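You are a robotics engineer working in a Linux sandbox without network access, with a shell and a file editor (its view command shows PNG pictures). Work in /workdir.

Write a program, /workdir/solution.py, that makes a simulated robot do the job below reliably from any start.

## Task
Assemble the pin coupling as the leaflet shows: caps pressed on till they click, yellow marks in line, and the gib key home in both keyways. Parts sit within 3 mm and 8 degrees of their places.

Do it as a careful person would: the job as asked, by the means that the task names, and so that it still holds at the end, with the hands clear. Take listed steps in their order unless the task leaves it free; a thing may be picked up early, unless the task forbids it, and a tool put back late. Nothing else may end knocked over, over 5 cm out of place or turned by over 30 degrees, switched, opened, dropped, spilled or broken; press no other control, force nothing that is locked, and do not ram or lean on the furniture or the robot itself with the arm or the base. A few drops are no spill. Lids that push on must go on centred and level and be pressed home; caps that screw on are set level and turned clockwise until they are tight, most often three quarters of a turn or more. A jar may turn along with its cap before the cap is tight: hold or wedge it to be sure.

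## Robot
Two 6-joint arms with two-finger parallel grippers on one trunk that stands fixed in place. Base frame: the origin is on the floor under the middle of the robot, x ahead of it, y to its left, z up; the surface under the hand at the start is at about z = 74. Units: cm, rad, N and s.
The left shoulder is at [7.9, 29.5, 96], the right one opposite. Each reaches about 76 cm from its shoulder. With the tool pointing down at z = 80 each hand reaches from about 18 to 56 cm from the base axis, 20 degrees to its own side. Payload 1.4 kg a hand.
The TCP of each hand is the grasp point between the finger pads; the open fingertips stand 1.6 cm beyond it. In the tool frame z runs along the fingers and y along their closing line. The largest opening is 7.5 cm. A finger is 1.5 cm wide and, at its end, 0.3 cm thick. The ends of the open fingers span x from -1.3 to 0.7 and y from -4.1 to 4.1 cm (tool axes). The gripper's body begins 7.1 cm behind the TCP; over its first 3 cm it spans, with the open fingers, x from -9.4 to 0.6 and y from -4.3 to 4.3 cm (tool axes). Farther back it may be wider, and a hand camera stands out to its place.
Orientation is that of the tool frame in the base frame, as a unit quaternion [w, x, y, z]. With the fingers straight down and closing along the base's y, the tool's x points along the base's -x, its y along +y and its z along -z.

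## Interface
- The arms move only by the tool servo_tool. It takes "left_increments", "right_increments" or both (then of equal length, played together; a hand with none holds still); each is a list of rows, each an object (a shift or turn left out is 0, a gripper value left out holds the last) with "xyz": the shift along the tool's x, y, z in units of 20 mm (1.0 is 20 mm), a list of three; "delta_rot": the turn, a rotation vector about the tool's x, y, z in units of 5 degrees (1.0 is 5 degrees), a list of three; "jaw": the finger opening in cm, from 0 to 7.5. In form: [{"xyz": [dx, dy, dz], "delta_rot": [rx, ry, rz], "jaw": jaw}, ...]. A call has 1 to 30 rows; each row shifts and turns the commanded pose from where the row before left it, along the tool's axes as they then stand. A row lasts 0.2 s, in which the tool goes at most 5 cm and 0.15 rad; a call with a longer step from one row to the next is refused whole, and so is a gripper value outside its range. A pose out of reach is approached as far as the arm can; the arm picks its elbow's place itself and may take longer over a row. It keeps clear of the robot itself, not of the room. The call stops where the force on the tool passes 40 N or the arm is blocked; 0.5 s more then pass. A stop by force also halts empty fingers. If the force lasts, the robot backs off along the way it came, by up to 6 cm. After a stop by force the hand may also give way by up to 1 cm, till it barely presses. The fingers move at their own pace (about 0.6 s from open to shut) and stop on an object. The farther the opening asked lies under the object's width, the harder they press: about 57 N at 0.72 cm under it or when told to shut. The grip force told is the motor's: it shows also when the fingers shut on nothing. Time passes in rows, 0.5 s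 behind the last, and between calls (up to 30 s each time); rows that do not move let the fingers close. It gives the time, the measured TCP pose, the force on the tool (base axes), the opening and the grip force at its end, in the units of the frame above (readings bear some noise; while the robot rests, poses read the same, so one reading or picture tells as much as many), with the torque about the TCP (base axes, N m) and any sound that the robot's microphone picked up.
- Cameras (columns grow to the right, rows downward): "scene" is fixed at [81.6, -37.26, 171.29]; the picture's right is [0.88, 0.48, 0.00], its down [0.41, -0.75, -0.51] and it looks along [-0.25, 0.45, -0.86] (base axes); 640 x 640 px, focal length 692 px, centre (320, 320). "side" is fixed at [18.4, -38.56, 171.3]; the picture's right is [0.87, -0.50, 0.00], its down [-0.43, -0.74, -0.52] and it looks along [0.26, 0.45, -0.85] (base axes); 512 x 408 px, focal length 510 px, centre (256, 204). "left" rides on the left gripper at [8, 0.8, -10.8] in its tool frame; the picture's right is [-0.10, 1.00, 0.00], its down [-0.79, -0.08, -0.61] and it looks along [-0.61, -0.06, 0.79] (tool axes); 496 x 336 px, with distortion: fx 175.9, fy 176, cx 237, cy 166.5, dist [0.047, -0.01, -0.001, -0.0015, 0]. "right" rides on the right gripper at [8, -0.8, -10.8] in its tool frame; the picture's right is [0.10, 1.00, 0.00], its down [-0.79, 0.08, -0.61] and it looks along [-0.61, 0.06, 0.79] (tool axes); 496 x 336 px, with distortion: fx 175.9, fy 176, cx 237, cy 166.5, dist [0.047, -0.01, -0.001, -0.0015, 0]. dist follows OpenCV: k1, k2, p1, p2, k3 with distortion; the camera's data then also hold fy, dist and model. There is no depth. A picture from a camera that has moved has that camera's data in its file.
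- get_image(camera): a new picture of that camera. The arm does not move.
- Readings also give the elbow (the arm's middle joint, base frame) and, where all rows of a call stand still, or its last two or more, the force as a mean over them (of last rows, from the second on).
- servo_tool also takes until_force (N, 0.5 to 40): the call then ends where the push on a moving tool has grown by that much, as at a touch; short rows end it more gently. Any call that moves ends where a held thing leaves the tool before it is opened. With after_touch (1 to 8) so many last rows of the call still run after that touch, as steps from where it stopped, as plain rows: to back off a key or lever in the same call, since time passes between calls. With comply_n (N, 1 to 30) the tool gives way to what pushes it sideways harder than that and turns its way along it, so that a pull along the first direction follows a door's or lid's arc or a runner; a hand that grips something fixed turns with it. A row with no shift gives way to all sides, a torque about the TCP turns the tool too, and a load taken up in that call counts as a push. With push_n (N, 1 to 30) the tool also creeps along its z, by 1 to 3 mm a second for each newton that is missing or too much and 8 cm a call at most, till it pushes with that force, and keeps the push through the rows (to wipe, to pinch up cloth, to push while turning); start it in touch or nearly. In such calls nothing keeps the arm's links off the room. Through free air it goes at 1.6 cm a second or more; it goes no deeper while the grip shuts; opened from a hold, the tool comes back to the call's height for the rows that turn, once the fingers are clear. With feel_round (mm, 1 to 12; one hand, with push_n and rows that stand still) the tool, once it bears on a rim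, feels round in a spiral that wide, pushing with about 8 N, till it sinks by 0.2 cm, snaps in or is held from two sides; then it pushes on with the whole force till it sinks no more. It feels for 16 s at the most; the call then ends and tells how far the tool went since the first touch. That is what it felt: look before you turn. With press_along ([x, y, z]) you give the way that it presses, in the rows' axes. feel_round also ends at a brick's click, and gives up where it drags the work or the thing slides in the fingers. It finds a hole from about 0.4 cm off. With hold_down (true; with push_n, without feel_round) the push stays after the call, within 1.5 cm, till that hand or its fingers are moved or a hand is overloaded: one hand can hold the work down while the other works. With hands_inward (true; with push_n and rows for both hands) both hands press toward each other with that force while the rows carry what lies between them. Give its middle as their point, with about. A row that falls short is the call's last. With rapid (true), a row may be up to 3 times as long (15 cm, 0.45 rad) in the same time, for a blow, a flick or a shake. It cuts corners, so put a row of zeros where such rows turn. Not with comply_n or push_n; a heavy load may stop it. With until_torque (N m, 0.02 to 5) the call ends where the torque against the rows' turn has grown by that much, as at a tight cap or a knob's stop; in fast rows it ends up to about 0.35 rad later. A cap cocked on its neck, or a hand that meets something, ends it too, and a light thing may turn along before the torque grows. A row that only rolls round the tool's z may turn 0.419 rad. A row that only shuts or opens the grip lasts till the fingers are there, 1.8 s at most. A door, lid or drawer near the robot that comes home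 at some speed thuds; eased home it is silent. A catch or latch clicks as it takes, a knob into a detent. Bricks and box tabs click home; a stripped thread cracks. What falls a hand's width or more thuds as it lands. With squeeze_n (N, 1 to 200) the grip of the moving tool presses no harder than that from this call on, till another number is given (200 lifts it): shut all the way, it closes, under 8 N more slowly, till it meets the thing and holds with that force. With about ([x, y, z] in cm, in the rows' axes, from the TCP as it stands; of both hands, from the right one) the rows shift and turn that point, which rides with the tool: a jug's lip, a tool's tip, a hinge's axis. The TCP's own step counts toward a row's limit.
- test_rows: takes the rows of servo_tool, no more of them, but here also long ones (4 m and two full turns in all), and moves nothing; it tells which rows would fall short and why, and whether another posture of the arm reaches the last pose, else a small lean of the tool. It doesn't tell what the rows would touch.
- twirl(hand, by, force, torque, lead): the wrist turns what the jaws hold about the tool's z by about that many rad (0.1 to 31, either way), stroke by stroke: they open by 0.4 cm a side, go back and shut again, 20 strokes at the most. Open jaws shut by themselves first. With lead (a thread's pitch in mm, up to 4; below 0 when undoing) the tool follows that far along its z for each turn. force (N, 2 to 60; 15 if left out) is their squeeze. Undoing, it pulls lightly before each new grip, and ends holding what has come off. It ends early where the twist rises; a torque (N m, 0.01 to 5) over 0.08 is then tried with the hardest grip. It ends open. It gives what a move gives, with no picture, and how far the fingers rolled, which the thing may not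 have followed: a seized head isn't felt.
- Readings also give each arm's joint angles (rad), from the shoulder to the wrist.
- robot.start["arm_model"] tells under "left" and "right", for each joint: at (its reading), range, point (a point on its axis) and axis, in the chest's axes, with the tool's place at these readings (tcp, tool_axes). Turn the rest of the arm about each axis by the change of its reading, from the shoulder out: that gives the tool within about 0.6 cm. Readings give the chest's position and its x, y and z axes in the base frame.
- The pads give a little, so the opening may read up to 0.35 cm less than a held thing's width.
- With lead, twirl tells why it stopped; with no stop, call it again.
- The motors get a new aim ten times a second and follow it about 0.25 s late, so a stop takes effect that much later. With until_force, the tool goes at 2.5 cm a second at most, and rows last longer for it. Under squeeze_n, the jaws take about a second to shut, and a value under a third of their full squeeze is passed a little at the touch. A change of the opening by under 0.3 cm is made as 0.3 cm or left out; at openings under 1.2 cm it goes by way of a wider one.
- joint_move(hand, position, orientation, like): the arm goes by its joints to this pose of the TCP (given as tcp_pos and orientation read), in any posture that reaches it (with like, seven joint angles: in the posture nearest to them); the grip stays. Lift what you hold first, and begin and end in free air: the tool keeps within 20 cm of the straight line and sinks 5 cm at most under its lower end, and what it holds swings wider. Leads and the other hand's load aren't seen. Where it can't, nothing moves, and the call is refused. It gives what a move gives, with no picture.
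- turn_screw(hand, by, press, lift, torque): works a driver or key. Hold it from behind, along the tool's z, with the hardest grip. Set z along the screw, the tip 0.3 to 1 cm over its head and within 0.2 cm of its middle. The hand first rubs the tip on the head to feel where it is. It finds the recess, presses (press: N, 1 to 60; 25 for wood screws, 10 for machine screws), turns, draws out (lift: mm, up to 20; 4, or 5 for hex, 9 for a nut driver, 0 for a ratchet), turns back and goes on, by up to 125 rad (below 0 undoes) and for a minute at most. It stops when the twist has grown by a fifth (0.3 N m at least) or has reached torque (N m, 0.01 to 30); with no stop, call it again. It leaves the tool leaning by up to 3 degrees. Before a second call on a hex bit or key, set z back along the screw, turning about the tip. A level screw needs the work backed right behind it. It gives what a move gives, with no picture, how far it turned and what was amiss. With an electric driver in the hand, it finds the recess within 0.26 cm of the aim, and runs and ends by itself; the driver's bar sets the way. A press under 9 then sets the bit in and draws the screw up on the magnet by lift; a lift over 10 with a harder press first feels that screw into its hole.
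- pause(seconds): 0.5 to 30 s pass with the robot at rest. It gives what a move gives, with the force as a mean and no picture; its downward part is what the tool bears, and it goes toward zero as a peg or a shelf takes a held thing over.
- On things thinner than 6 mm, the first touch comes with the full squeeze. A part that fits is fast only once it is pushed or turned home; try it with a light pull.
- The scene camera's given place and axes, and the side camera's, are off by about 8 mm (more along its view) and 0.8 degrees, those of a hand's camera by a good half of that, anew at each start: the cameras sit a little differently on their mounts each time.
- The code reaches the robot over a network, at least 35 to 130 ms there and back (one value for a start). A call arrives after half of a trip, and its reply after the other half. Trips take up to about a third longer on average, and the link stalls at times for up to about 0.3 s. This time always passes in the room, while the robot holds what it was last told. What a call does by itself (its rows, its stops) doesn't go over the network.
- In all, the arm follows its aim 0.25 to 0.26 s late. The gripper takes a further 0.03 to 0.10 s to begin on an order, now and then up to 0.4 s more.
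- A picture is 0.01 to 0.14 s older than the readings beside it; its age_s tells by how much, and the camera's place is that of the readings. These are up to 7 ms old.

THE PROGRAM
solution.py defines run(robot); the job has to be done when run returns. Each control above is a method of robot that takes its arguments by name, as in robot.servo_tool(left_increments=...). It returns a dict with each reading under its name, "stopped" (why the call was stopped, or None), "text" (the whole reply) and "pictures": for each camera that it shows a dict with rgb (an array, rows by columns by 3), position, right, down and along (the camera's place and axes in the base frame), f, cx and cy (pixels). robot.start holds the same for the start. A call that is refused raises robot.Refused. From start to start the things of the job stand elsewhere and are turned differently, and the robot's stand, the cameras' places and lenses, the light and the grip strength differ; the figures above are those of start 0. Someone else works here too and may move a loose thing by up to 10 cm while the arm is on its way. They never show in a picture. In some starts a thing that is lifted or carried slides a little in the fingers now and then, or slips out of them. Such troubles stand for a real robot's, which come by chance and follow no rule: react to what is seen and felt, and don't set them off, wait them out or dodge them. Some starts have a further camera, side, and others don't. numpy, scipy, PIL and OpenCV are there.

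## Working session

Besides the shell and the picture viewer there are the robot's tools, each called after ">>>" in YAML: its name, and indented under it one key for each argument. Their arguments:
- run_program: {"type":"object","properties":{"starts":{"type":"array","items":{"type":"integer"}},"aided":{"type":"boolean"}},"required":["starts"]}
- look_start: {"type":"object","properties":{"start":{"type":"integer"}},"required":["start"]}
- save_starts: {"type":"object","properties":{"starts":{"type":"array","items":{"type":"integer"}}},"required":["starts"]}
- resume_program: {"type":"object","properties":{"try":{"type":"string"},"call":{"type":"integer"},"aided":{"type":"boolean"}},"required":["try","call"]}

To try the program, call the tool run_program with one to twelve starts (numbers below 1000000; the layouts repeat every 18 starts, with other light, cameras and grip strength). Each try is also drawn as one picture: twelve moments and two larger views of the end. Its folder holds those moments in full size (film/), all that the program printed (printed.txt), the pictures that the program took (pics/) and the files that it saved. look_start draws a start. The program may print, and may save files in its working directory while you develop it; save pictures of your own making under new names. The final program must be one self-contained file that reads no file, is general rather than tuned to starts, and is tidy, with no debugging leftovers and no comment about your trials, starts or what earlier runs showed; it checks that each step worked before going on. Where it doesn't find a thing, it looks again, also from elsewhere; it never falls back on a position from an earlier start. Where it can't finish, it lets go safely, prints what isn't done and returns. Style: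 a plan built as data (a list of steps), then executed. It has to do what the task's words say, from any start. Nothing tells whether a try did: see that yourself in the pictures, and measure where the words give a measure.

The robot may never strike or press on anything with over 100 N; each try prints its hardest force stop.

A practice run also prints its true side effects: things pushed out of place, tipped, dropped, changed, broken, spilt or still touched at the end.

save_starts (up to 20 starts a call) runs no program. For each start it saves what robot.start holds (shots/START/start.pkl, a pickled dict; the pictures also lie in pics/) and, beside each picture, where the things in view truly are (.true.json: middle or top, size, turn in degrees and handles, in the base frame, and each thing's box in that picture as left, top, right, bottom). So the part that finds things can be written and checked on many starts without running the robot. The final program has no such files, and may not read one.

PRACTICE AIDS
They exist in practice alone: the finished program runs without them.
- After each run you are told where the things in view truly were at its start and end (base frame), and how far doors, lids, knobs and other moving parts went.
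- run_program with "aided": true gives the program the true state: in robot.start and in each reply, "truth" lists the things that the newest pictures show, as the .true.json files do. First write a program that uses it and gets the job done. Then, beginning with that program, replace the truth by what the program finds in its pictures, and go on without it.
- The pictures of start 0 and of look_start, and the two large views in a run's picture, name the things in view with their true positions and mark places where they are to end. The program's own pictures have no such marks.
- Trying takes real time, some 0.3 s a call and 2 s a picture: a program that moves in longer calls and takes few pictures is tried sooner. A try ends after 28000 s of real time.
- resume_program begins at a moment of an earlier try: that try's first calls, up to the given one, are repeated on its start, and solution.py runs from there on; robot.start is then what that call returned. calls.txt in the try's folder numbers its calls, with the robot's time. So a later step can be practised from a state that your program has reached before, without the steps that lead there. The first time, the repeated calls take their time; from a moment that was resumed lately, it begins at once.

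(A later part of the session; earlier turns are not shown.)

```bash
cd /workdir; cat p/40_parts.py
```

```text
# ---------------------------------------------------------------- the things of the job
# Each has z along its axis and its origin under its foot. Marks lie toward +x, keyways toward +y.

TABLE = 74.0
PLATE_TOP, FLANGE_TOP, HUB_TOP = 0.8, 5.2, 3.4
PIN_PLACES = [(3.4 * math.cos(a), 3.4 * math.sin(a)) for a in np.radians([45, 135, 225, 315])]
RACK_PITCH = (-7.2, -2.4, 2.4, 7.2)


def marked(shape, start, z):
    return shape.path((4.8, 0.3, z), (start, 0.3, z), (start, -0.3, z), (4.8, -0.3, z))


def lower_half():
    holes = [Drum(0.53, FLANGE_TOP - 1.6, 9, at) for at in PIN_PLACES] + [Drum(1.03, FLANGE_TOP - 1, 9)]
    shape = Shape(Drum(3, PLATE_TOP, FLANGE_TOP - 1)).box((-6, 6), (-6, 6), (0, PLATE_TOP))
    shape.drum(4.9, FLANGE_TOP - 1.8, FLANGE_TOP, (0, 0.03), holes=holes).mouth(1.0, FLANGE_TOP, bevel=0.06)
    for at in PIN_PLACES:
        shape.mouth(0.5, FLANGE_TOP, at, bevel=0.06)
        shape.solids.append(Drum(0.7, PLATE_TOP, PLATE_TOP + 0.5, 4.8 * np.sign(at)))
    return marked(shape, 3.52, FLANGE_TOP)


def upper_half():
    shape = Shape().drum(4.9, 0, 1.4, (0.05, 0.05), holes=[Drum(1.15, -1, 3, at) for at in PIN_PLACES])
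    shape.drum(1.9, 1.4, HUB_TOP, (0, 0.05), holes=[Drum(1.02, 1, 4), block((-0.33, 0.33), (0, 1.36), (1, 4))])
    for at in PIN_PLACES:
        shape.mouth(1.15, 1.4, at).mouth(1.15, 0, at, up=-1)
    shape.mouth(1.02, HUB_TOP, notch=0.36)
    shape.path((0.34, 1.02, HUB_TOP), (0.34, 1.36, HUB_TOP), (-0.34, 1.36, HUB_TOP), (-0.34, 1.02, HUB_TOP))
    return marked(shape, 3.0, 1.4)


def shaft():
    shape = Shape().drum(1.0, 0, 6.2, (0.08, 0.08), holes=[block((-0.33, 0.33), (0.68, 2), (-1, 7))], notch=0.33)
    return shape.path((0.33, 0.94, 0), (0.33, 0.94, 6.2), (0.33, 0.68, 6.2),
                      (-0.33, 0.68, 6.2), (-0.33, 0.94, 6.2), (-0.33, 0.94, 0))


def gib_key():
    shape = Shape(block((-0.3, 0.3), (-0.3, 0.3), (0, 2.6)), block((-0.3, 0.3), (-0.3, 1.1), (2.5, 3.9)))
    profile = [(-0.3, 0), (0.3, 0), (0.3, 2.5), (1.1, 2.5), (1.1, 3.9), (-0.3, 3.9), (-0.3, 0)]
    for x in (-0.3, 0.3):
        shape.path(*[(x, y, z) for y, z in profile])
    for y, z in profile[1:]:
        shape.path((-0.3, y, z), (0.3, y, z))
    return shape


def pin():
    shape = Shape().drum(0.5, 0, 1.4, (0.1, 0)).drum(0.8, 1.4, 1.8, (0.03, 0.04))
    return shape.drum(0.5, 1.8, 3.8, (0, 0.1)).drum(0.35, 3.8, 4.5, (0, 0.1))


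def centring_piece():
    return Shape().drum(1.0, 0, 0.6, (0.1, 0)).drum(1.6, 0.6, 1.6, (0.05, 0.05)).drum(1.0, 1.6, 2.2, (0, 0.1))


def ring(height):
    shape = Shape().drum(1.1, 0, height, (0.04, 0.04), holes=[Drum(0.53, -1, 3)])
    return shape.mouth(0.53, height).mouth(0.53, 0, up=-1)


def rack(width, height, holes=(), pegs=()):
    shape = Shape().box((-9.6, 9.6), (-width / 2, width / 2), (0, height))
    for x, r in holes:
        shape.mouth(r, height, (x, 0), bevel=0)
    for x in pegs:
        shape.drum(0.8, height, 2.0, at=(x, 0))
    return shape


def leaflet():
    return Shape(Hull([(x, y, z) for y in (-21, 21) for x, z in ((0, 0), (11, 27.5), (19, 0))]))


@dataclass(eq=False)
class Kind:
    name: str
    shape: Shape
    colour: str
    count: int = 1
    rests: tuple = (0,)      # the tilts, in degrees, at which it can rest on a table
    keyed: bool = False      # its turn about its own axis matters
    two_way: bool = False    # either end may be up
    mark: tuple = None       # where its yellow mark is
    sockets: tuple = ()      # (x, z, the name of what stands there)
    width: float = 0         # between the fingers; 0 for what is never moved
    pinch: tuple = None      # the point between the pads
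    tips: float = 0          # how high above its foot the fingertips end
    squeeze: float = 200


BASE = Kind("lower half", lower_half(), "grey", keyed=True, mark=(4.2, 0, FLANGE_TOP))
LEAFLET = Kind("leaflet", leaflet(), "grey", keyed=True)
PIN_RACK = Kind("pin rack", rack(4.4, 2.0, [(x, 0.56) for x in RACK_PITCH]), "tan", keyed=True,
                sockets=tuple((x, 0.6, "pin") for x in RACK_PITCH))
WASHER_RACK = Kind("washer rack", rack(4.4, 1.2, pegs=RACK_PITCH), "tan", keyed=True,
                   sockets=tuple((x, 2.0, "washer") for x in RACK_PITCH))
KEY_RACK = Kind("key rack", rack(5.6, 2.0, [(-6.4, 1.06), (0, 1.06), (6.4, 0.5)]), "tan", keyed=True,
                sockets=((6.4, 0.6, "gib key"),))
CENTRING = Kind("centring piece", centring_piece(), "tan", rests=(0, 43, 90), two_way=True,
                width=3.2, pinch=(0, 0, 1.25), tips=0.8)
PIN = Kind("pin", pin(), "grey", 4, rests=(0, 100, 78), width=1.0, pinch=(0, 0, 2.8), tips=2.15)
WASHER = Kind("washer", ring(0.4), "tan", 4, two_way=True, width=2.2, pinch=(0, 0, 0.2), tips=-0.25)
BUFFER = Kind("buffer", ring(1.6), "dark", 4, rests=(0, 90), two_way=True,
              width=2.2, pinch=(0, 0, 0.95), tips=0.4, squeeze=20)
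CAP = Kind("cap", Shape().drum(0.8, 0, 1.0, (0.03, 0.06)), "red", 4, rests=(0, 90),
           width=1.6, pinch=(0, 0, 0.6), tips=0.2, squeeze=30)
UPPER = Kind("upper half", upper_half(), "grey", keyed=True, mark=(3.9, 0, 1.4),
             width=3.8, pinch=(0, 0, 2.4), tips=1.75)
SHAFT = Kind("shaft", shaft(), "grey", rests=(0, 90), keyed=True, two_way=True,
             width=2.0, pinch=(0, 0, 4.6), tips=3.9)
KEY = Kind("gib key", gib_key(), "dark", rests=(90, -90), keyed=True, width=0.6, pinch=(0, 0.75, 3.3), tips=2.8)
FIXTURES = (BASE, PIN_RACK, WASHER_RACK, KEY_RACK)
PARTS = (UPPER, SHAFT, CENTRING, PIN, BUFFER, CAP, WASHER, KEY)


# ---------------------------------------------------------------- the gripper, in the tool frame

PAD_NEAR, PAD_FAR, PAD_END, PAD_FLARE = 0.25, -0.85, 1.6, 0.92
FINGER = ((PAD_END, -0.03, 0.28), (-1.11, 0.1, 0.77), (-4.9, 0.28, 2.35), (-7.1, 0.28, 2.35))  # z, inner y, outer y
HAND_BODY = (block((-9.4, 0.6), (-4.3, 4.3), (-10.8, -6.6)), block((-8.2, -0.6), (-3.8, 3.8), (-21, -10.8)))
HAND_CAMERA = (block((-1, 8), (-1.4, 1.4), (-12.6, -11.2)),
               Hull([(x, y, z) for y in (-2.4, 2.4) for x, z in ((8.4, -10.2), (10, -12), (8.4, -13.4), (6.8, -11.6))]))


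def pad_far_edge(z):
    return PAD_FAR - PAD_FLARE * (PAD_END - z)


def finger_solids(sign, width):
    def section(z, inner, outer):
        return [(x, sign * (width / 2 + y), z) for x in (PAD_NEAR, pad_far_edge(z)) for y in (inner, outer)]
    return [Hull(section(*a) + section(*b)) for a, b in zip(FINGER, FINGER[1:])]


@lru_cache(maxsize=200)
def gripper(width):
    """Fingers and body at an opening, with the finger edges that the hand's own camera sees."""
    shape = Shape(*finger_solids(1, width), *finger_solids(-1, width), *HAND_BODY, slack=0.05)
    for sign in (1, -1):
        shape.path(*[(PAD_NEAR, sign * (width / 2 + y), z) for z, y in [(PAD_END, 0.05)] + [(f[0], f[2]) for f in FINGER[:3]]])
        shape.path(*[(pad_far_edge(z), sign * (width / 2 + y), z) for z, y, _ in FINGER[:2]])
    return shape


@lru_cache(maxsize=1)
def hand_skin():
    """Points on the shut hand: each with the side that it moves to on opening and the room that it needs."""
    rows = []
    for sign in (1, -1):
        for solid, step in zip(finger_solids(sign, 0), (0.3, 0.6, 0.9)):
            p = skin_of(solid, step)
            rows.append(np.c_[p, np.full(len(p), sign), 0.12 + 0.06 * (PAD_END - p[:, 2])])
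    for solid, step in zip(HAND_BODY + HAND_CAMERA, (1.0, 2.0, 0.8, 0.8)):
        p = skin_of(solid, step)
        rows.append(np.c_[p, np.zeros(len(p)), np.full(len(p), 0.7)])
    return np.vstack(rows)
```

```bash
cd /workdir; cat p/50_view.py p/60_belief.py
```

```text
# ---------------------------------------------------------------- pictures

EDGE_NOISE = 0.35   # pixels
SIZE_NOISE = 0.15   # pixels by which a whole outline may look too large or too small


@dataclass
class Outline:
    points: np.ndarray    # in the shape's frame
    uv: np.ndarray
    normals: np.ndarray
    weights: np.ndarray
    share: float          # how much of it is in view


@dataclass
class Fit:
    T: np.ndarray
    H: np.ndarray         # what the picture tells of a twist from the expected pose: H twist = g
    g: np.ndarray
    rate: float           # how well the edges agree
    surprise: float       # the squared distance from the expected pose, in deviations


class View:
    """One picture and the frame of its camera."""

    def __init__(self, picture, frame):
        self.rgb, self.frame = picture["rgb"].astype(np.float32), frame
        self.size = np.array(self.rgb.shape[1::-1])
        self.f = np.array([picture["f"], picture.get("fy", picture["f"])])
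        self.c = np.array([picture["cx"], picture["cy"]]) - 0.5
        self.dist = np.array(picture.get("dist", np.zeros(5)), float)
        self.table_colour, self.fields = None, {}

    @property
    def eye(self):
        return self.frame.T[:3, 3]

    def depth(self, points):
        return (points - self.eye) @ self.frame.T[:3, 2]

    def pixels(self, points):
        """Where points of the base frame show; those behind or far beside the camera go outside the picture."""
        q = (points - self.eye) @ self.frame.T[:3, :3]
        depth = np.maximum(np.maximum(q[..., 2], 1e-6), np.hypot(q[..., 0], q[..., 1]) / 2.2)
        x, y = q[..., 0] / depth, q[..., 1] / depth
        r2 = x * x + y * y
        k1, k2, p1, p2, k3 = self.dist
        g = 1 + r2 * (k1 + r2 * (k2 + r2 * k3))
        return np.stack([x * g + 2 * p1 * x * y + p2 * (r2 + 2 * x * x),
                         y * g + 2 * p2 * x * y + p1 * (r2 + 2 * y * y)], -1) * self.f + self.c

    def on_plane(self, uv, z):
        K = np.array([[self.f[0], 0, self.c[0]], [0, self.f[1], self.c[1]], [0, 0, 1]])
        flat = cv2.undistortPoints(np.array(uv, float).reshape(-1, 1, 2), K, self.dist).reshape(-1, 2)
        rays = np.c_[flat, np.ones(len(flat))] @ self.frame.T[:3, :3].T
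        return self.eye + rays * ((z - self.eye[2]) / np.minimum(rays[:, 2], -1e-3))[:, None]

    def scale(self, point):
        """Pixels to a centimetre at that point."""
        return self.f[0] / max(self.depth(point), 0.7 * norm(point - self.eye), 1.0)

    def shows(self, uv, margin=2):
        return ((uv >= margin) & (uv <= self.size - 1 - margin)).all(-1)

    @staticmethod
    def read(image, uv, how=cv2.INTER_LINEAR):
        flat = uv.reshape(-1, 2).astype(np.float32)
        grid = np.resize(flat, (len(flat) // 1024 + 1, 1024, 2))
        out = cv2.remap(image, grid, None, how, borderMode=cv2.BORDER_REPLICATE)
        return out.reshape(-1, *image.shape[2:])[:len(flat)].reshape(*uv.shape[:-1], *image.shape[2:])

    def paint(self, placed, grow=0):
        """The mask of some shapes at their poses, grown by some pixels."""
        mask = np.zeros(self.rgb.shape[:2], np.uint8)
        for shape, T in placed:
            for solid in shape.solids:
                corners = carry(T, solid.corners)
                if (self.depth(corners) > 0.3).sum() > 2:
                    uv = np.round(self.pixels(corners[self.depth(corners) > 0.3]) * 8).astype(np.int32)
                    cv2.fillConvexPoly(mask, cv2.convexHull(uv), 1, shift=3)
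        return cv2.dilate(mask, cv2.getStructuringElement(cv2.MORPH_ELLIPSE, (2 * grow + 1,) * 2)) > 0

    def balance(self, covered, known):
        """Takes the table's colour as the measure of all others; known is what it was in the last picture."""
        uv = np.mgrid[4:self.size[0]:8, 4:self.size[1]:8].reshape(2, -1).T
        p = self.on_plane(uv, TABLE)
        uv = uv[(abs(p[:, 0] - 52) < 22) & (abs(p[:, 1]) < 52) & ~covered[uv[:, 1], uv[:, 0]]]
        self.table_colour = self.rgb.mean((0, 1)) if known is None else known
        if len(uv) > 40:
            colours = self.read(cv2.blur(self.rgb, (5, 5)), uv) + 1
            blue = colours[:, 2] / colours[:, 0]
            found = np.median(colours[blue > 0.93 * np.percentile(blue, 85)], axis=0)
            if known is None or found[2] / found[0] > 0.93 * known[2] / known[0]:
                self.table_colour = found

    @cached_property
    def tones(self):
        """Brightness and two hue channels, in which shadows on the table hardly show."""
        r, g, b = np.moveaxis(self.rgb * (110 / self.table_colour), -1, 0)
        return np.dstack([(r + g + b) / 3, 0.8 * (2 * r - g - b), 0.8 * (g - b)]).astype(np.float32)

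    @cached_property
    def colours(self):
        """For each colour's name, how surely each pixel has it; "any" is all that is not the table."""
        r, g, b = np.moveaxis(np.log(cv2.GaussianBlur(self.rgb, (0, 0), 0.8) * (110 / self.table_colour) + 8), -1, 0)
        shade, vivid = math.log(118) - (r + g + b) / 3, ramp(r - b, 0.42, 0.62)
        red = vivid * ramp(r - g - 0.6 * (r - b), 0.0, 0.12)
        dark = (1 - vivid) * ramp(shade, 0.55, 0.85)
        other = np.maximum(ramp(2 * r - g - b, 0.09, 0.19), ramp(shade, 0.9, 1.2))
        maps = {"any": other, "red": red, "tan": vivid - red, "dark": dark * other,
                "grey": other * (1 - vivid) * ramp(shade, 1.2, 0.9)}
        return {name: m.astype(np.float32) for name, m in maps.items()}

    def field(self, blur):
        """Edge strength (0 to 1) times the cosine and sine of twice the edge normal's angle."""
        if blur not in self.fields:
            if blur:
                self.fields[blur] = cv2.GaussianBlur(self.field(0), (0, 0), blur) * math.sqrt(1 + 0.5 * blur ** 2)
            else:
                soft = cv2.GaussianBlur(self.tones, (0, 0), 0.7)
                gx, gy = (cv2.Sobel(soft, -1, i, 1 - i) / (8 * soft[..., :1] + 240) for i in (1, 0))
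                a, b = (gx * gx - gy * gy).sum(2), 2 * (gx * gy).sum(2)
                power = (gx * gx + gy * gy).sum(2)
                self.fields[0] = np.dstack([a, b]) / (power + 0.017 ** 2 + 3 * np.median(power))[..., None]
        return self.fields[blur]

    def sees(self, points, blockers):
        seen = self.shows(self.pixels(points))
        for shape, T in blockers:
            back = inv(T)
            seen[seen] = ~shape.hides(carry(back, points[seen]), carry(back, self.eye), shape.slack)
        return seen

    def before(self, shape, T, placed):
        """Those of the placed shapes that may stand in the way of a shape at T."""
        middle = carry(T, shape.middle)
        return [(other, where) for other, where in placed if other.may_hide(where, self.eye, middle, shape.radius + 0.5)]

    def outline(self, shape, T, blockers, spacing=1.5):
        step = max(spacing / self.scale(T[:3, 3]), 0.06)
        points, tangents, weights = shape.edges(carry(inv(T), self.eye), step)
        seen = self.sees(carry(T, points), blockers)
        uv = self.pixels(carry(T, points[seen]))
        way = unit(self.pixels(carry(T, points[seen] + 0.01 * tangents[seen])) - uv)
        return Outline(points[seen], uv, np.c_[-way[:, 1], way[:, 0]], weights[seen], seen.sum() / max(len(seen), 1))

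    def agreement(self, line, uv=None, blur=0):
        """How well the picture's edges follow an outline: about 1 at best, 0 by chance."""
        uv, (x, y) = line.uv if uv is None else uv, line.normals.T
        each = (self.read(self.field(blur), uv) * np.c_[x * x - y * y, 2 * x * y]).sum(-1) * self.shows(uv, 0)
        return each @ line.weights / max(line.weights.sum(), 1.0)

    def nearest_edges(self, line, reach):
        """The distance along each normal to the likeliest edge, and that edge's contrast."""
        s = np.arange(-reach - 1, reach + 1.01, 0.25)
        across = line.uv[:, None] + s[None, :, None] * line.normals[:, None]
        beside = (line.normals[:, ::-1] * (1, -1))[:, None]
        profile = self.read(self.tones, np.stack([across + k * beside for k in (-0.8, 0, 0.8)]), cv2.INTER_CUBIC).mean(0)
        g, s = norm(profile[:, 4:] - profile[:, :-4], axis=2), s[2:-2]
        peak = (g[:, 1:-1] >= g[:, :-2]) & (g[:, 1:-1] >= g[:, 2:])
        merit = peak * g[:, 1:-1] ** 0.4 * np.exp(-0.5 * (s[1:-1] / reach) ** 2)
        i, k = merit.argmax(1) + 1, np.arange(len(g))
        a, b, c = g[k, i - 1], g[k, i], g[k, i + 1]
        return s[i] + np.clip(0.125 * (a - c) / np.minimum(a - 2 * b + c, -1e-6), -0.25, 0.25), b * (merit.max(1) > 0)

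    def flow(self, T, points):
        """How the pixels of points in the frame T move with a twist of that frame: points by 2 by 6."""
        uv = self.pixels(carry(T, points))
        shift = np.stack([self.pixels(carry(T, points + 0.01 * axis)) - uv for axis in np.eye(3)], -1) / 0.01
        return np.concatenate([shift, np.cross(points[:, None], shift)], -1)

    def pull(self, T, line, reach):
        """The normal equations, in a twist of T, that draw an outline onto the picture's edges."""
        off, contrast = self.nearest_edges(line, reach)
        J = np.einsum("nk,nkj->nj", line.normals, self.flow(T, line.points))
        w = line.weights * np.minimum(contrast / 10, 1) ** 2 / (1 + (off / (0.4 * reach)) ** 2)
        w *= 2 / math.sqrt(len(w)) / EDGE_NOISE ** 2
        return J.T @ (J * w[:, None]), J.T @ (w * off)

    def sweep(self, T, line, spread):
        """The best place for an outline among those that spread allows, and its agreement there."""
        centre = line.points.mean(0)
        flow = self.flow(T, centre[None])[0]
        doubt = flow @ spread @ flow.T + 0.2 * np.eye(2)
        reach = math.sqrt(np.linalg.eigvalsh(doubt)[1])
        if reach < 0.8:
            return T, self.agreement(line, blur=1.0)
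        blur = 1.0 if reach < 5 else 2.0
        offsets = disc(min(3.5 * reach, 50), blur)
        far = (offsets @ np.linalg.inv(doubt) * offsets).sum(1)
        twists = offsets[far < 12.5] @ np.linalg.solve(doubt, flow @ spread)
        shifts = (twists[:, :3] + np.cross(twists[:, 3:], centre)) @ T[:3, :3].T
        scores = self.agreement(line, self.pixels(carry(T, line.points) + shifts[:, None]), blur) - 0.01 * far[far < 12.5]
        return T @ twist(twists[scores.argmax()]), scores.max()

    def fit(self, shape, T, spread, blockers):
        """Fits a shape that is expected at T, with spread as the covariance in its frame."""
        line = self.outline(shape, T, blockers, 2.5)
        if len(line.uv) < 8:
            return None
        ray = line.points.mean(0) - carry(inv(T), self.eye)
        ray = np.r_[ray, 0, 0, 0] * SIZE_NOISE / max(norm(line.uv.std(0)), 1.0)
        blind = np.outer(ray, ray)
        spread = spread + blind + spread_of(*[0.01] * 3, *[0.1] * 3)
        now, prior = self.sweep(T, line, spread)[0], np.linalg.inv(spread)
        flow = self.flow(T, line.points)
        loose = np.einsum("nki,ij,nkj->n", flow, spread, flow).max() > 2.5 ** 2
        for reach in (4, 3, 2.5, 1.8, 1.2, 1.2) if loose else (2, 1.4, 1.2):
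            line = self.outline(shape, now, blockers)
            if len(line.uv) < 8:
                return None
            H, g = self.pull(now, line, reach)
            gone = twist_of(inv(T) @ now)
            g = g + H @ gone
            best = np.linalg.solve(H + prior, g)
            now = T @ twist(best)
        soften = np.linalg.inv(np.eye(6) + H @ blind)
        return Fit(now, soften @ H, soften @ g, self.agreement(self.outline(shape, now, blockers)), best @ prior @ best)


# ---------------------------------------------------------------- what is known, and how well

class Belief:
    """The joint covariance of the errors of all frames."""

    def __init__(self):
        self.P, self.members, self.stamp = np.zeros((0, 0)), [], 0

    def add(self, member, spread):
        member.at = len(self.P) + np.arange(len(spread))
        self.P = block_diag(self.P, spread)
        self.members.append(member)

    def drop(self, member):
        self.members.remove(member)
        self.P = np.delete(np.delete(self.P, member.at, 0), member.at, 1)
        for other in self.members:
            if other.at[0] > member.at[0]:
                other.at = other.at - len(member.at)

    def loosen(self, at, spread, keep=1.0):
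        self.P[at] *= np.reshape(keep, (-1, 1))
        self.P[:, at] *= keep
        self.P[np.ix_(at, at)] += spread

    def recast(self, at, A):
        """These errors are A times all the errors from now on."""
        self.P[at] = A @ self.P
        self.P[:, at] = self.P @ A.T

    def absorb(self, A, H, g):
        """Learns that H A errors = g, where H is the information."""
        PA = self.P @ A.T
        gain = PA @ np.linalg.inv(np.eye(len(H)) + H @ A @ PA)
        self.P -= gain @ H @ PA.T
        self.P = (self.P + self.P.T) / 2
        errors = gain @ g
        for member in self.members:
            member.correct(errors[member.at])
        self.stamp += 1


class Frame:
    """A pose in a parent frame, or in the base frame if there is none."""

    def __init__(self, belief, local, spread, parent=None):
        self.belief, self.local, self.parent, self.stamp = belief, local, parent, None
        belief.add(self, spread)

    @property
    def T(self):
        if self.stamp != self.belief.stamp:
            self.world, self.stamp = self.locate(), self.belief.stamp
        return self.world

    def locate(self):
        return self.parent.T @ self.local if self.parent else self.local

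    def correct(self, errors):
        self.local = self.local @ twist(errors)

    def rates(self):
        """The twist in the base frame that each error gives this frame."""
        J = self.parent.rates() if self.parent else np.zeros((6, len(self.belief.P)))
        J[:, self.at] += adjoint(self.T)
        return J

    def rates_from(self, other):
        """The same in its own frame, as seen from another."""
        return adjoint(inv(self.T)) @ (self.rates() - (other.rates() if other else 0))

    def doubt(self, other=None):
        A = self.rates_from(other)
        return A @ self.belief.P @ A.T

    def attach(self, parent):
        """From now on it moves with that parent."""
        self.belief.recast(self.at, self.rates_from(parent))
        self.local, self.parent = inv(parent.T) @ self.T if parent else self.T, parent

    def loosen(self, spread):
        self.belief.loosen(self.at, spread)

    def reset(self, local, spread, parent=None):
        """Forgets what was known of it."""
        self.belief.loosen(self.at, spread, 0.0)
        self.local, self.parent = local, parent
        self.belief.stamp += 1


class Thing(Frame):
    def __init__(self, belief, kind, local, spread, parent=None):
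        super().__init__(belief, local, spread, parent)
        self.kind, self.state, self.trust = kind, "loose" if kind.width else "fixed", 0.0
        self.turn_known = kind is not SHAFT

    @property
    def middle(self):
        return carry(self.T, self.kind.shape.middle)


DRIFT = np.radians([0.1, 0.12, 0.15, 0.25, 0.25, 0.25])     # how far each joint strays from the model with posture
JITTER = np.radians([0.06, 0.04, 0.04, 0.06, 0.05, 0.05])   # and from one move to the next
FRICTION = np.radians([0.04, 0.18, 0.18, 0.3, 0.2, 0.25])   # how far its reading trails the command
PLAY = np.radians([0.15, 0, 0, 0, 0, 0])                    # how far the link trails the reading


class Hand(Frame):
    """The true tool frame of one arm. Its errors: 6 joint offsets, 4 sags and 6 passing joint errors."""

    def __init__(self, belief, name, reply):
        super().__init__(belief, None, np.diag(np.r_[np.radians([2] * 6 + [1.2] * 4), DRIFT] ** 2))
        self.name, self.side = name, SIDES[name]
        self.errors, self.play, self.lead, self.held = np.zeros(16), np.zeros(6), np.zeros(6), None
        self.read(reply)
        self.aim = self.q.copy()
        self.camera = Frame(belief, mount_of(self.side), spread_of(0.3, 0.3, 0.3, 0.45, 0.45, 0.45), self)

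    def read(self, reply):
        w, x, y, z = reply[self.name + "_orientation"]
        tool = pose(reply[self.name + "_tcp_pos"], Rotation.from_quat([x, y, z, w]).as_matrix())
        self.q, self.width = angles_of(self.side, tool), reply[self.name + "_grip_width"]
        if self.q[2] < 0:
            self.q = self.angles_read(reply)
        self.force, self.squeeze = np.array(reply[self.name + "_ft_force"]), reply[self.name + "_finger_force"]
        self.shares = self.shares_at(self.q)
        self.belief.stamp += 1

    def shares_at(self, q):
        """How each of the arm's errors adds to each joint's angle."""
        tool, places, axes = chain(self.side, q)
        return np.c_[np.eye(6), np.eye(6)[:, 1:5] * sag_rates(places, axes, tool), np.eye(6)]

    @property
    def true_q(self):
        return self.q + self.shares @ self.errors - self.play

    def locate(self):
        tool, self.places, self.axes = chain(self.side, self.true_q)
        return tool

    def correct(self, errors):
        self.errors = self.errors + errors

    def rates(self):
        self.locate()
        J = np.zeros((6, len(self.belief.P)))
        J[:, self.at] = np.r_[np.cross(self.places, self.axes).T, self.axes.T] @ self.shares
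        return J

    def stir(self, travel, strain=1.0):
        """After a move in which the joints went that far, the passing errors are known less well."""
        keep = 0.97 * math.exp(-norm(travel) / 0.6)
        self.errors[10:] *= keep
        self.belief.loosen(self.at[10:], np.diag((1 - keep ** 2) * DRIFT ** 2 + (strain * JITTER) ** 2), keep)
        self.belief.stamp += 1

    def leeway_at(self, q):
        """How far from their limits the joints read when they truly stand at q."""
        return leeway(q - self.shares @ self.errors)

    @property
    def shape(self):
        return gripper(round(self.width, 2))


def arm_balls(side, q):
    """Balls that take in an arm: x, y, z and radius."""
    tool, places, _ = chain(side, q)
    links = [(places[1], places[2], 4.5), (places[2], places[3], 5.5), (places[3], places[4], 5.0),
             (places[4], carry(tool, (-4.4, 0, -7)), 5.5)]
    balls = [np.r_[a + (b - a) * s, r] for a, b, r in links for s in np.linspace(0, 1, int(norm(b - a) / 4) + 2)]
    hand = [(-1.5, 0, -2, 3.8), (-4.4, 4, -6.5, 4.5), (-4.4, -4, -6.5, 4.5), (3.5, 0, -12, 1.8), (8.4, 0, -11.8, 2.5)]
    return np.array(balls + [np.r_[carry(tool, b[:3]), b[3]] for b in hand])


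def arm_shape(side, q):
    """An arm's links up to the wrist, roughly, in the base frame."""
    places = chain(side, q)[1]
    star = 5.0 * np.vstack([np.eye(3), -np.eye(3), unit(block((-1, 1), (-1, 1), (-1, 1)).corners)])
    return Shape(*[Hull(np.vstack([a + star, b + star])) for a, b in zip(places[1:4], places[2:5])])
```

View /workdir/start0/pics/000_scene.png

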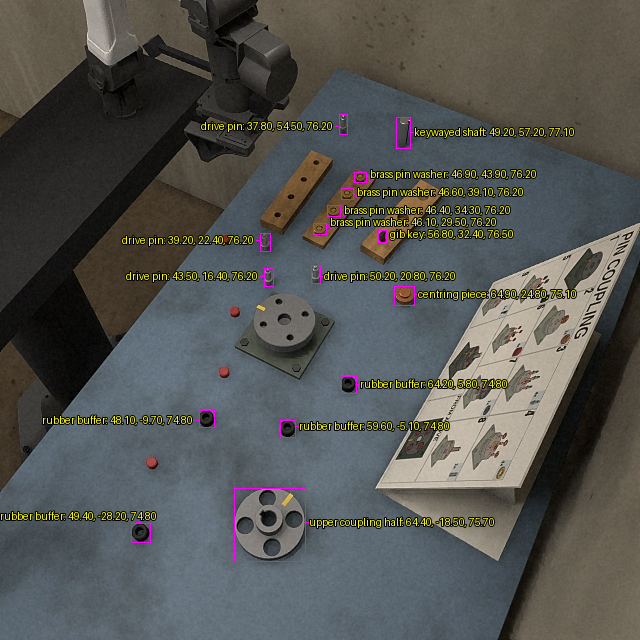

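```bash
cd /workdir; cat ana.py | head -120; cat tools.py; cat src/lib0.py; cat src/e3.py 2>/dev/null | head -80; ls src runs shots/0 shots/0/pics; nproc
```

```text
exec(open('/workdir/src/lib0.py').read())
from tools import *
from scipy.spatial import ConvexHull
exec(open('/workdir/src/geo.py').read()); exec(open('/workdir/src/shape.py').read())
from scipy.optimize import least_squares
class Cam:
    def __init__(s, pic):
        s.rgb=pic['rgb']; s.f=np.array([pic['f'],pic.get('fy',pic['f'])]); s.c=np.array([pic['cx'],pic['cy']])-PIXOFF
        s.d=np.array(pic.get('dist',np.zeros(5)),float)
        R=np.c_[pic['right'],pic['down'],pic['along']]; u,_,vt=np.linalg.svd(R); s.T=pose(pic['position'],u@vt); s.T0=s.T.copy()
        s.img=s.rgb.astype(np.float32)
    def proj(s,P,T=None):
        T=s.T if T is None else T
        c=(P-T[:3,3])@T[:3,:3]; x=c[...,0]/c[...,2]; y=c[...,1]/c[...,2]; r2=x*x+y*y
        k1,k2,p1,p2,k3=s.d; g=1+r2*(k1+r2*(k2+r2*k3))
        return np.stack([x*g+2*p1*x*y+p2*(r2+2*x*x),y*g+p1*(r2+2*y*y)+2*p2*x*y],-1)*s.f+s.c
    def ray(s,uv):
        K=np.array([[s.f[0],0,s.c[0]],[0,s.f[1],s.c[1]],[0,0,1]])
        n=cv2.undistortPoints(np.array(uv,float).reshape(-1,1,2),K,s.d).reshape(-1,2)
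        return np.c_[n,np.ones(len(n))]@s.T[:3,:3].T
    def hit(s,uv,z):
        r=s.ray(uv); return s.T[:3,3]+r*((z-s.T[2,3])/r[:,2])[:,None]
    def sample(s,uv):
        sh=uv.shape[:-1]; m=uv.reshape(-1,sh[-1],2).astype(np.float32)
        return cv2.remap(s.img,m[...,0],m[...,1],cv2.INTER_CUBIC,borderMode=cv2.BORDER_REPLICATE).reshape(*sh,3)
    def rect(s,c,z,half,res=30):
        g=np.arange(-half,half,1/res); P=np.stack(np.broadcast_arrays(c[0]-g[:,None],c[1]-g[None,:],z),-1)
        return np.clip(s.sample(s.proj(P)),0,255).astype(np.uint8)
    def slab(s,c,half,z0,z1,res=60):
        "picture on the upright plane through c that faces the camera"
        v=np.r_[np.array(c[:2])-s.T[:2,3],0]; u=unit(np.cross(v,Z))
        g=np.arange(-half,half,1/res); zz=np.arange(z1,z0,-1/res)
        P=np.r_[c[:2],0]+g[None,:,None]*u+zz[:,None,None]*Z
        return np.clip(s.sample(s.proj(P)),0,255).astype(np.uint8)
PIXOFF=0.5
def visible(cam,shape,T,step=0.2,others=()):
    eye=carry(inv(T),cam.T[:3,3]); P,t,tags,cr=shape.edges(eye,step)
    d=eye-P; L=norm(d,axis=1); keep=np.ones(len(P),bool)
    W=carry(T,P)
    for sh,To in others:
        q=carry(inv(To),W); d=carry(inv(To),cam.T[:3,3])-q; keep&=~sh.hides(q,unit(d),L)
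    uv=cam.proj(W); h,w=cam.rgb.shape[:2]
    keep&=(uv>3).all(1)&(uv<[w-4,h-4]).all(1)&((W-cam.T[:3,3])@cam.T[:3,2]>1)
    tt=unit(cam.proj(W+0.01*t@T[:3,:3].T)-uv); n=np.c_[-tt[:,1],tt[:,0]]
    return keep,P,uv,n,tags,cr
def search(cam,uv,n,R):
    s=np.arange(-R-1,R+1.01,0.25); t=np.c_[n[:,1],-n[:,0]]
    prof=sum(cam.sample(uv[:,None]+s[None,:,None]*n[:,None]+k*t[:,None]) for k in (-0.7,0,0.7))/3
    g=norm(prof[:,4:]-prof[:,:-4],axis=2); s=s[2:-2]
    pk=(g[:,1:-1]>=g[:,:-2])&(g[:,1:-1]>=g[:,2:])
    sc=np.where(pk,np.sqrt(g[:,1:-1])*np.exp(-0.5*(s[1:-1]/R)**2),0); i=sc.argmax(1)+1; k=np.arange(len(i))
    a,b,c=g[k,i-1],g[k,i],g[k,i+1]
    return s[i]+0.25*0.5*(a-c)/np.minimum(a-2*b+c,-1e-6),b*(sc.max(1)>0)
def overlay(cam,items,S=6,pad=12,flip=True,box=None):
    U=[]
    for sh,T in items:
        k,P,uv,n,tags,cr=visible(cam,sh,T,0.12,[x for x in items if x[0] is not sh]); U.append(uv[k])
    U=np.vstack(U); x0,y0=np.maximum(U.min(0)-pad,0).astype(int); x1,y1=(U.max(0)+pad).astype(int)
    if box: x0,y0,x1,y1=box
    im=(255*(cam.rgb[y0:y1,x0:x1]/255.)**0.7).astype(np.uint8)
    if S>20: S=S/max(im.shape[:2])
    im=cv2.resize(im,None,fx=S,fy=S,interpolation=cv2.INTER_CUBIC)
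    for u in U: cv2.circle(im,tuple((((u-[x0,y0]+0.5)*S-0.5)*16).astype(int)),12,(0,255,0),-1,cv2.LINE_AA,4)
    return im[::-1,::-1] if flip else im
def basef(d):
    s=Shape(9); H=[(d['hr']*math.cos(a),d['hr']*math.sin(a)) for a in np.radians([45,135,225,315])]
    top=d['top']
    s.drum(d['R'],top-d['th'],top,(0.0,d['bev']),holes=[Drum(d['h'],top-1.2,9,at) for at in H]+[Drum(d['c'],top-1,9)],tag='rim')
    for at in H: s.mouth(d['h'],top,at,bevel=d['hb'])
    s.mouth(d['c'],top,bevel=d['hb'],tag='bore')
    w=d['mw']; s.path((d['R']-.1,w,top),(d['m0'],w,top),(d['m0'],-w,top),(d['R']-.1,-w,top),tag='mark')
    p=d['p']; s.path(*[(p*x,p*y,0.8) for x,y in ((1,1),(-1,1),(-1,-1),(1,-1),(1,1))],tag='plate')
    s.solids+=[block((-p,p),(-p,p),(0,0.8)),Drum(3,0.8,top-1)]
    return s

def dimfit(make,dims,free,cams,poses,mode,iters=(3,2,1.5,1.2,1.2),prior=(1,0.1),step=0.1,skip=()):
    """fit dims and, per view, the object's pose; poses: object pose per view (world)"""
    dims=dict(dims)
    for R in iters:
      for rep in range(2):
        rows=[];res=[];nv=len(cams);N=len(free)+6*nv
        sh=make(dims); pert=[make({**dims,k:dims[k]+1e-4}) for k in free]
        for i,(c,T) in enumerate(zip(cams,poses)):
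            keep,P,uv,n,tags,cr=visible(c,sh,T,step)
            off,g=search(c,uv,n,R)
            J=np.zeros((len(P),N))
            for j,ps in enumerate(pert):
                P2=ps.edges(carry(inv(T),c.T[:3,3]),step)[0]
                if len(P2)!=len(P):
                    from scipy.spatial import cKDTree
                    dd,ii=cKDTree(P2).query(P); P2=np.where((dd<5e-4)[:,None],P2[ii],P)
                J[:,j]=((c.proj(carry(T,P2))-uv)*n).sum(1)/1e-4
            for j in range(6):
                J[:,len(free)+6*i+j]=((c.proj(carry(T@twist(np.eye(6)[j]*1e-4),P))-uv)*n).sum(1)/1e-4
            w=keep*np.minimum(g/15,1)/(1+(off/(0.35*R))**2)*np.where(cr,0.6,1)*~np.isin(tags,skip)
            rows.append(J*w[:,None]**.5);res.append(off*w**.5)
        A=np.vstack(rows);b=np.concatenate(res)
        lam=np.r_[np.full(len(free),3.0),np.tile(mode,nv)]
        H=A.T@A+np.diag(lam);d=np.linalg.solve(H,A.T@b)
        for j,k in enumerate(free): dims[k]+=d[j]
        poses=[T@twist(d[len(free)+6*i:][:6]) for i,T in enumerate(poses)]
    sd=np.sqrt(np.diag(np.linalg.inv(H)))*0.5
    print(' '.join(f'{k}={dims[k]:.3f}({sd[j]:.3f})' for j,k in enumerate(free)),'rms',np.sqrt((b**2).sum()/(b!=0).sum()))
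    return dims,poses

EDGE_NOISE=0.6
exec(open('/workdir/src/view.py').read())
TOP=5.15
def lower_half():
    s=Shape(9); H=[(3.4*math.cos(a),3.4*math.sin(a)) for a in np.radians([45,135,225,315])]
    s.drum(4.9,TOP-1.8,TOP,(0.0,0.03),holes=[Drum(.5,TOP-1.2,9,at) for at in H]+[Drum(1,TOP-1,9)],tag='rim')
    for at in H: s.mouth(.5,TOP,at,bevel=.06)
    s.mouth(1.0,TOP,bevel=.06,tag='bore')
    w=.3; s.path((4.8,w,TOP),(3.52,w,TOP),(3.52,-w,TOP),(4.8,-w,TOP),tag='mark')
    p=6; s.path(*[(p*x,p*y,0.8) for x,y in ((1,1),(-1,1),(-1,-1),(1,-1),(1,1))],tag='plate')
    s.solids+=[block((-p,p),(-p,p),(0,0.8)),Drum(3,0.8,TOP-1)]
    return s
BASE=lower_half()
def yellow(v,uv):
    c=v.read(v.img,uv); return np.log((c[...,0]+c[...,1]+20)/(2*c[...,2]+20))
import pickle, numpy as np, cv2
from PIL import Image
def sheet(ims, path, cols=3, tags=None, scale=1, interp=cv2.INTER_CUBIC):
    ims=[cv2.resize(i,None,fx=scale,fy=scale,interpolation=interp) if scale!=1 else i.copy() for i in ims]
    h=max(i.shape[0] for i in ims);w=max(i.shape[1] for i in ims)
    rows=(len(ims)+cols-1)//cols
    S=np.zeros((rows*h,cols*w,3),np.uint8)
    for k,i in enumerate(ims):
        i=np.ascontiguousarray(i)
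        if tags: cv2.putText(i,str(tags[k]),(3,14),0,0.45,(255,255,0),1,cv2.LINE_AA)
        S[k//cols*h:k//cols*h+i.shape[0],k%cols*w:k%cols*w+i.shape[1]]=i
    Image.fromarray(S).save(path)
import math, time, pickle
import numpy as np
import cv2
from scipy.spatial.transform import Rotation as Rot
np.set_printoptions(precision=2, suppress=True, linewidth=200)
rad, deg = math.radians, math.degrees
def qmat(q):
    return Rot.from_quat([q[1], q[2], q[3], q[0]]).as_matrix()
DOWN = np.diag([-1.0, 1.0, -1.0])
def rv(v): return cv2.Rodrigues(np.array(v, float))[0]
def logr(R): return Rot.from_matrix(R).as_rotvec()
def rz(a): return rv([0, 0, a])
def ry(a): return rv([0, a, 0])
def rx(a): return rv([a, 0, 0])
def att(head, tilt): return rz(rad(head)) @ ry(-rad(tilt)) @ DOWN
SIDE = {"left": 1, "right": -1}
UP, FORE, BEND = 26.4, math.hypot(24.5, 6), math.atan2(6, 24.5)
LO = np.array([-2.58, -1.53, 0.30, -1.53, -1.53, -2.05]); HI = np.array([2.58, 2.05, 3.05, 1.53, 1.53, 2.05])
def fk(side, q):
    a, s, e, w, y, r = q
    R = rz(a); p = np.array([6.0, 30.0 * SIDE[side], 96.0]) + R @ [2, 0, 0]
    R = R @ ry(s); p = p + R @ [0, 0, UP]
    R = R @ ry(e - math.pi / 2); p = p + R @ [24.5, 0, 6]
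    R = R @ ry(w - math.pi / 2); p = p + R @ [0, 0, -7.4]
    R = R @ rx(y) @ rz(r); p = p + R @ [-4.4, 0, -16.63]
    return p, R @ DOWN
def ik(side, p, R):
    W = p - R @ [4.4, 0, 16.63] - [6.0, 30.0 * SIDE[side], 96.0]
    a = math.atan2(W[1], W[0])
    M = rz(-a) @ R @ DOWN
    y = -math.asin(M[1, 2]); pitch = math.atan2(M[0, 2], M[2, 2]); r = math.atan2(M[1, 0], M[1, 1])
    u, v = math.hypot(W[0], W[1]) - 2 + 7.4 * math.sin(pitch), W[2] + 7.4 * math.cos(pitch)
    c = (u * u + v * v - UP ** 2 - FORE ** 2) / (2 * UP * FORE)
    if abs(c) > 1: return None
    b = math.acos(c)
    s = math.atan2(u, v) - math.atan2(FORE * math.sin(b), UP + FORE * math.cos(b))
    e = b + BEND
    return np.array([a, s, e, pitch - s - e + math.pi, y, r])
def ok(q, m=0.03): return q is not None and (q > LO + m).all() and (q < HI - m).all()
def rows_of(poses, jaw=None):
    rows = []
    for (p0, R0), (p1, R1) in zip(poses, poses[1:]):
        row = {"xyz": (R0.T @ (p1 - p0) / 2.0).tolist(), "delta_rot": (np.degrees(logr(R0.T @ R1)) / 5.0).tolist()}
        if jaw is not None: row["jaw"] = jaw
        rows.append(row)
    return rows
def line(p0, R0, p1, R1, step=3.0, turn=0.12):
    w = logr(R0.T @ R1)
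    n = max(1, math.ceil(np.linalg.norm(p1 - p0) / step), math.ceil(np.linalg.norm(w) / turn))
    return [(p0 + (p1 - p0) * i / n, R0 @ rv(w * i / n)) for i in range(n + 1)]
LOG = []
class Arm:
    def __init__(s, robot, name):
        s.robot, s.name = robot, name
        s.r = robot.start
        s.cp, s.cR = s.pose()
    def pose(s):
        return np.array(s.r[s.name + "_tcp_pos"]), qmat(s.r[s.name + "_orientation"])
    def play(s, poses, jaw=None, quiet=False, **kw):
        rows = rows_of(poses, jaw)
        for i in range(0, len(rows), 30):
            s.r = s.robot.servo_tool(**{s.name + "_increments": rows[i:i + 30]}, **kw)
        s.cp, s.cR = poses[-1]
        q, Q = s.pose()
        if not quiet: print(s.name, "t", s.r["clock"], "cmd", s.cp, "err", q - s.cp, "rot", np.degrees(logr(Q @ s.cR.T)), "F", s.r[s.name + "_ft_force"], s.r[s.name + "_grip_width"], s.r["stopped"])
        return s.r
    def go(s, p, R=None, jaw=None, step=3.0, **kw):
        p = np.array(p, float); R = s.cR if R is None else R
        P = line(s.cp, s.cR, p, R, step)
        if not all(ok(ik(s.name, *x), 0) for x in P[1:]): print("UNREACHABLE", p); return None
        return s.play(P, jaw, **kw)
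    def goj(s, p, R, jaw=None):
        q0, q1 = ik(s.name, s.cp, s.cR), ik(s.name, np.array(p, float), R)
        if not ok(q1, 0): print("UNREACHABLE", p, q1); return None
        n = 2
        while True:
            P = [fk(s.name, q0 + (q1 - q0) * i / n) for i in range(n + 1)]
            if all(np.linalg.norm(a[0] - b[0]) < 4 and np.linalg.norm(logr(a[1].T @ b[1])) < 0.13 for a, b in zip(P, P[1:])): break
            n += 1
        return s.play(P, jaw)
    def shot(s, tag, cam=None):
        r = s.robot.get_image(camera=cam or s.name)
        LOG.append(dict(tag=tag, arm=s.name, cam=cam or s.name, pic=r["pictures"][cam or s.name], truth=r.get("truth"), read={k: v for k, v in s.r.items() if k not in ("pictures", "truth", "text")}, cmd=(s.cp, s.cR)))
        return r
def dump(): pickle.dump(LOG, open("log.pkl", "wb"))
def heading(side, p): return deg(math.atan2(p[1] - 30 * SIDE[side], p[0] - 6))
BASES={(32.35):(50,8.3),24.59:(56,-0.7),33.48:(51.3,-0.3),35.47:(45.6,4.8)}
def run(robot):
    t0=time.time()
    B=np.array(BASES[robot.start["left_tcp_pos"][0]])
    rng=np.random.default_rng(1)
    arms={n:Arm(robot,n) for n in SIDE}
    for n,A in arms.items(): A.goj([28,45*SIDE[n],97],att(0,0))
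    for n,A in arms.items():
        k=0
        while k<20:
            tilt=rng.uniform(-5,40); dh=rng.uniform(-100,100) if k%2 else rng.uniform(-20,20)
            R=att(heading(n,B)+dh,tilt)
            rr=14 if k%3==0 else 3
            p=np.r_[B+rng.uniform(-rr,rr,2)-[rr*.5,0],rng.uniform(84,90)]
            if not ok(ik(n,p,R),0.05) or not ok(ik(n,p+[0,0,2],R)): continue
            cam=p+R@[8,0,-10.8]; v=R.T@(np.r_[B,78]-cam); al=v@[-.61,0,.79]; dn=v@[-.79,0,-.61]
            if not(-0.65<dn/al<0.15 and abs(v[1]/al)<0.9): continue
            if A.cp[2]<88: A.go(A.cp+[0,0,2])
            A.goj(p+[0,0,2],R); A.go(p); A.shot("cal"); k+=1
        A.go(A.cp+[0,0,2])
        R=att(heading(n,B),30); p=np.r_[B,84.0]
        A.goj(p+[0,0,3],R); A.go(p); A.shot("fric")
        d=R@[-1,0,0]; d[2]=0; d/=np.linalg.norm(d); lat=np.cross([0,0,1],d)
        for nm,ax in (("rad",d),("lat",lat),("z",np.array([0,0,1.]))):
            print(nm)
            for s in (1,1,1,1,-1,-1,-1,-1,-1,-1,1,1):
                A.go(A.cp+ax*0.1*s)
                if n=="left" and s!=0: A.shot("fric")
        A.go(A.cp+[0,0,4])
        A.goj([35,35*SIDE[n],86],att(0,-5))
        for j in (7.5,5,3,1.5,0):
            A.go(A.cp,jaw=j); A.shot("jaw")
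        A.go(A.cp,jaw=7.5)
        A.goj([28,45*SIDE[n],97],att(0,0))
    dump(); print("real",time.time()-t0)
runs:
002_start1
003_start0
004_start0
005_start0
005_start13
005_start16
005_start6
006_start16

shots/0:
pics
start.pkl

shots/0/pics:
000_left.json
000_left.png
000_left.true.json
000_right.json
000_right.png
000_right.true.json
000_scene.json
000_scene.png
000_scene.true.json
000_side.json
000_side.png
000_side.true.json

src:
e1.py
e2.py
e3.py
e4.py
geo.py
lib0.py
shape.py
view.py
2
```

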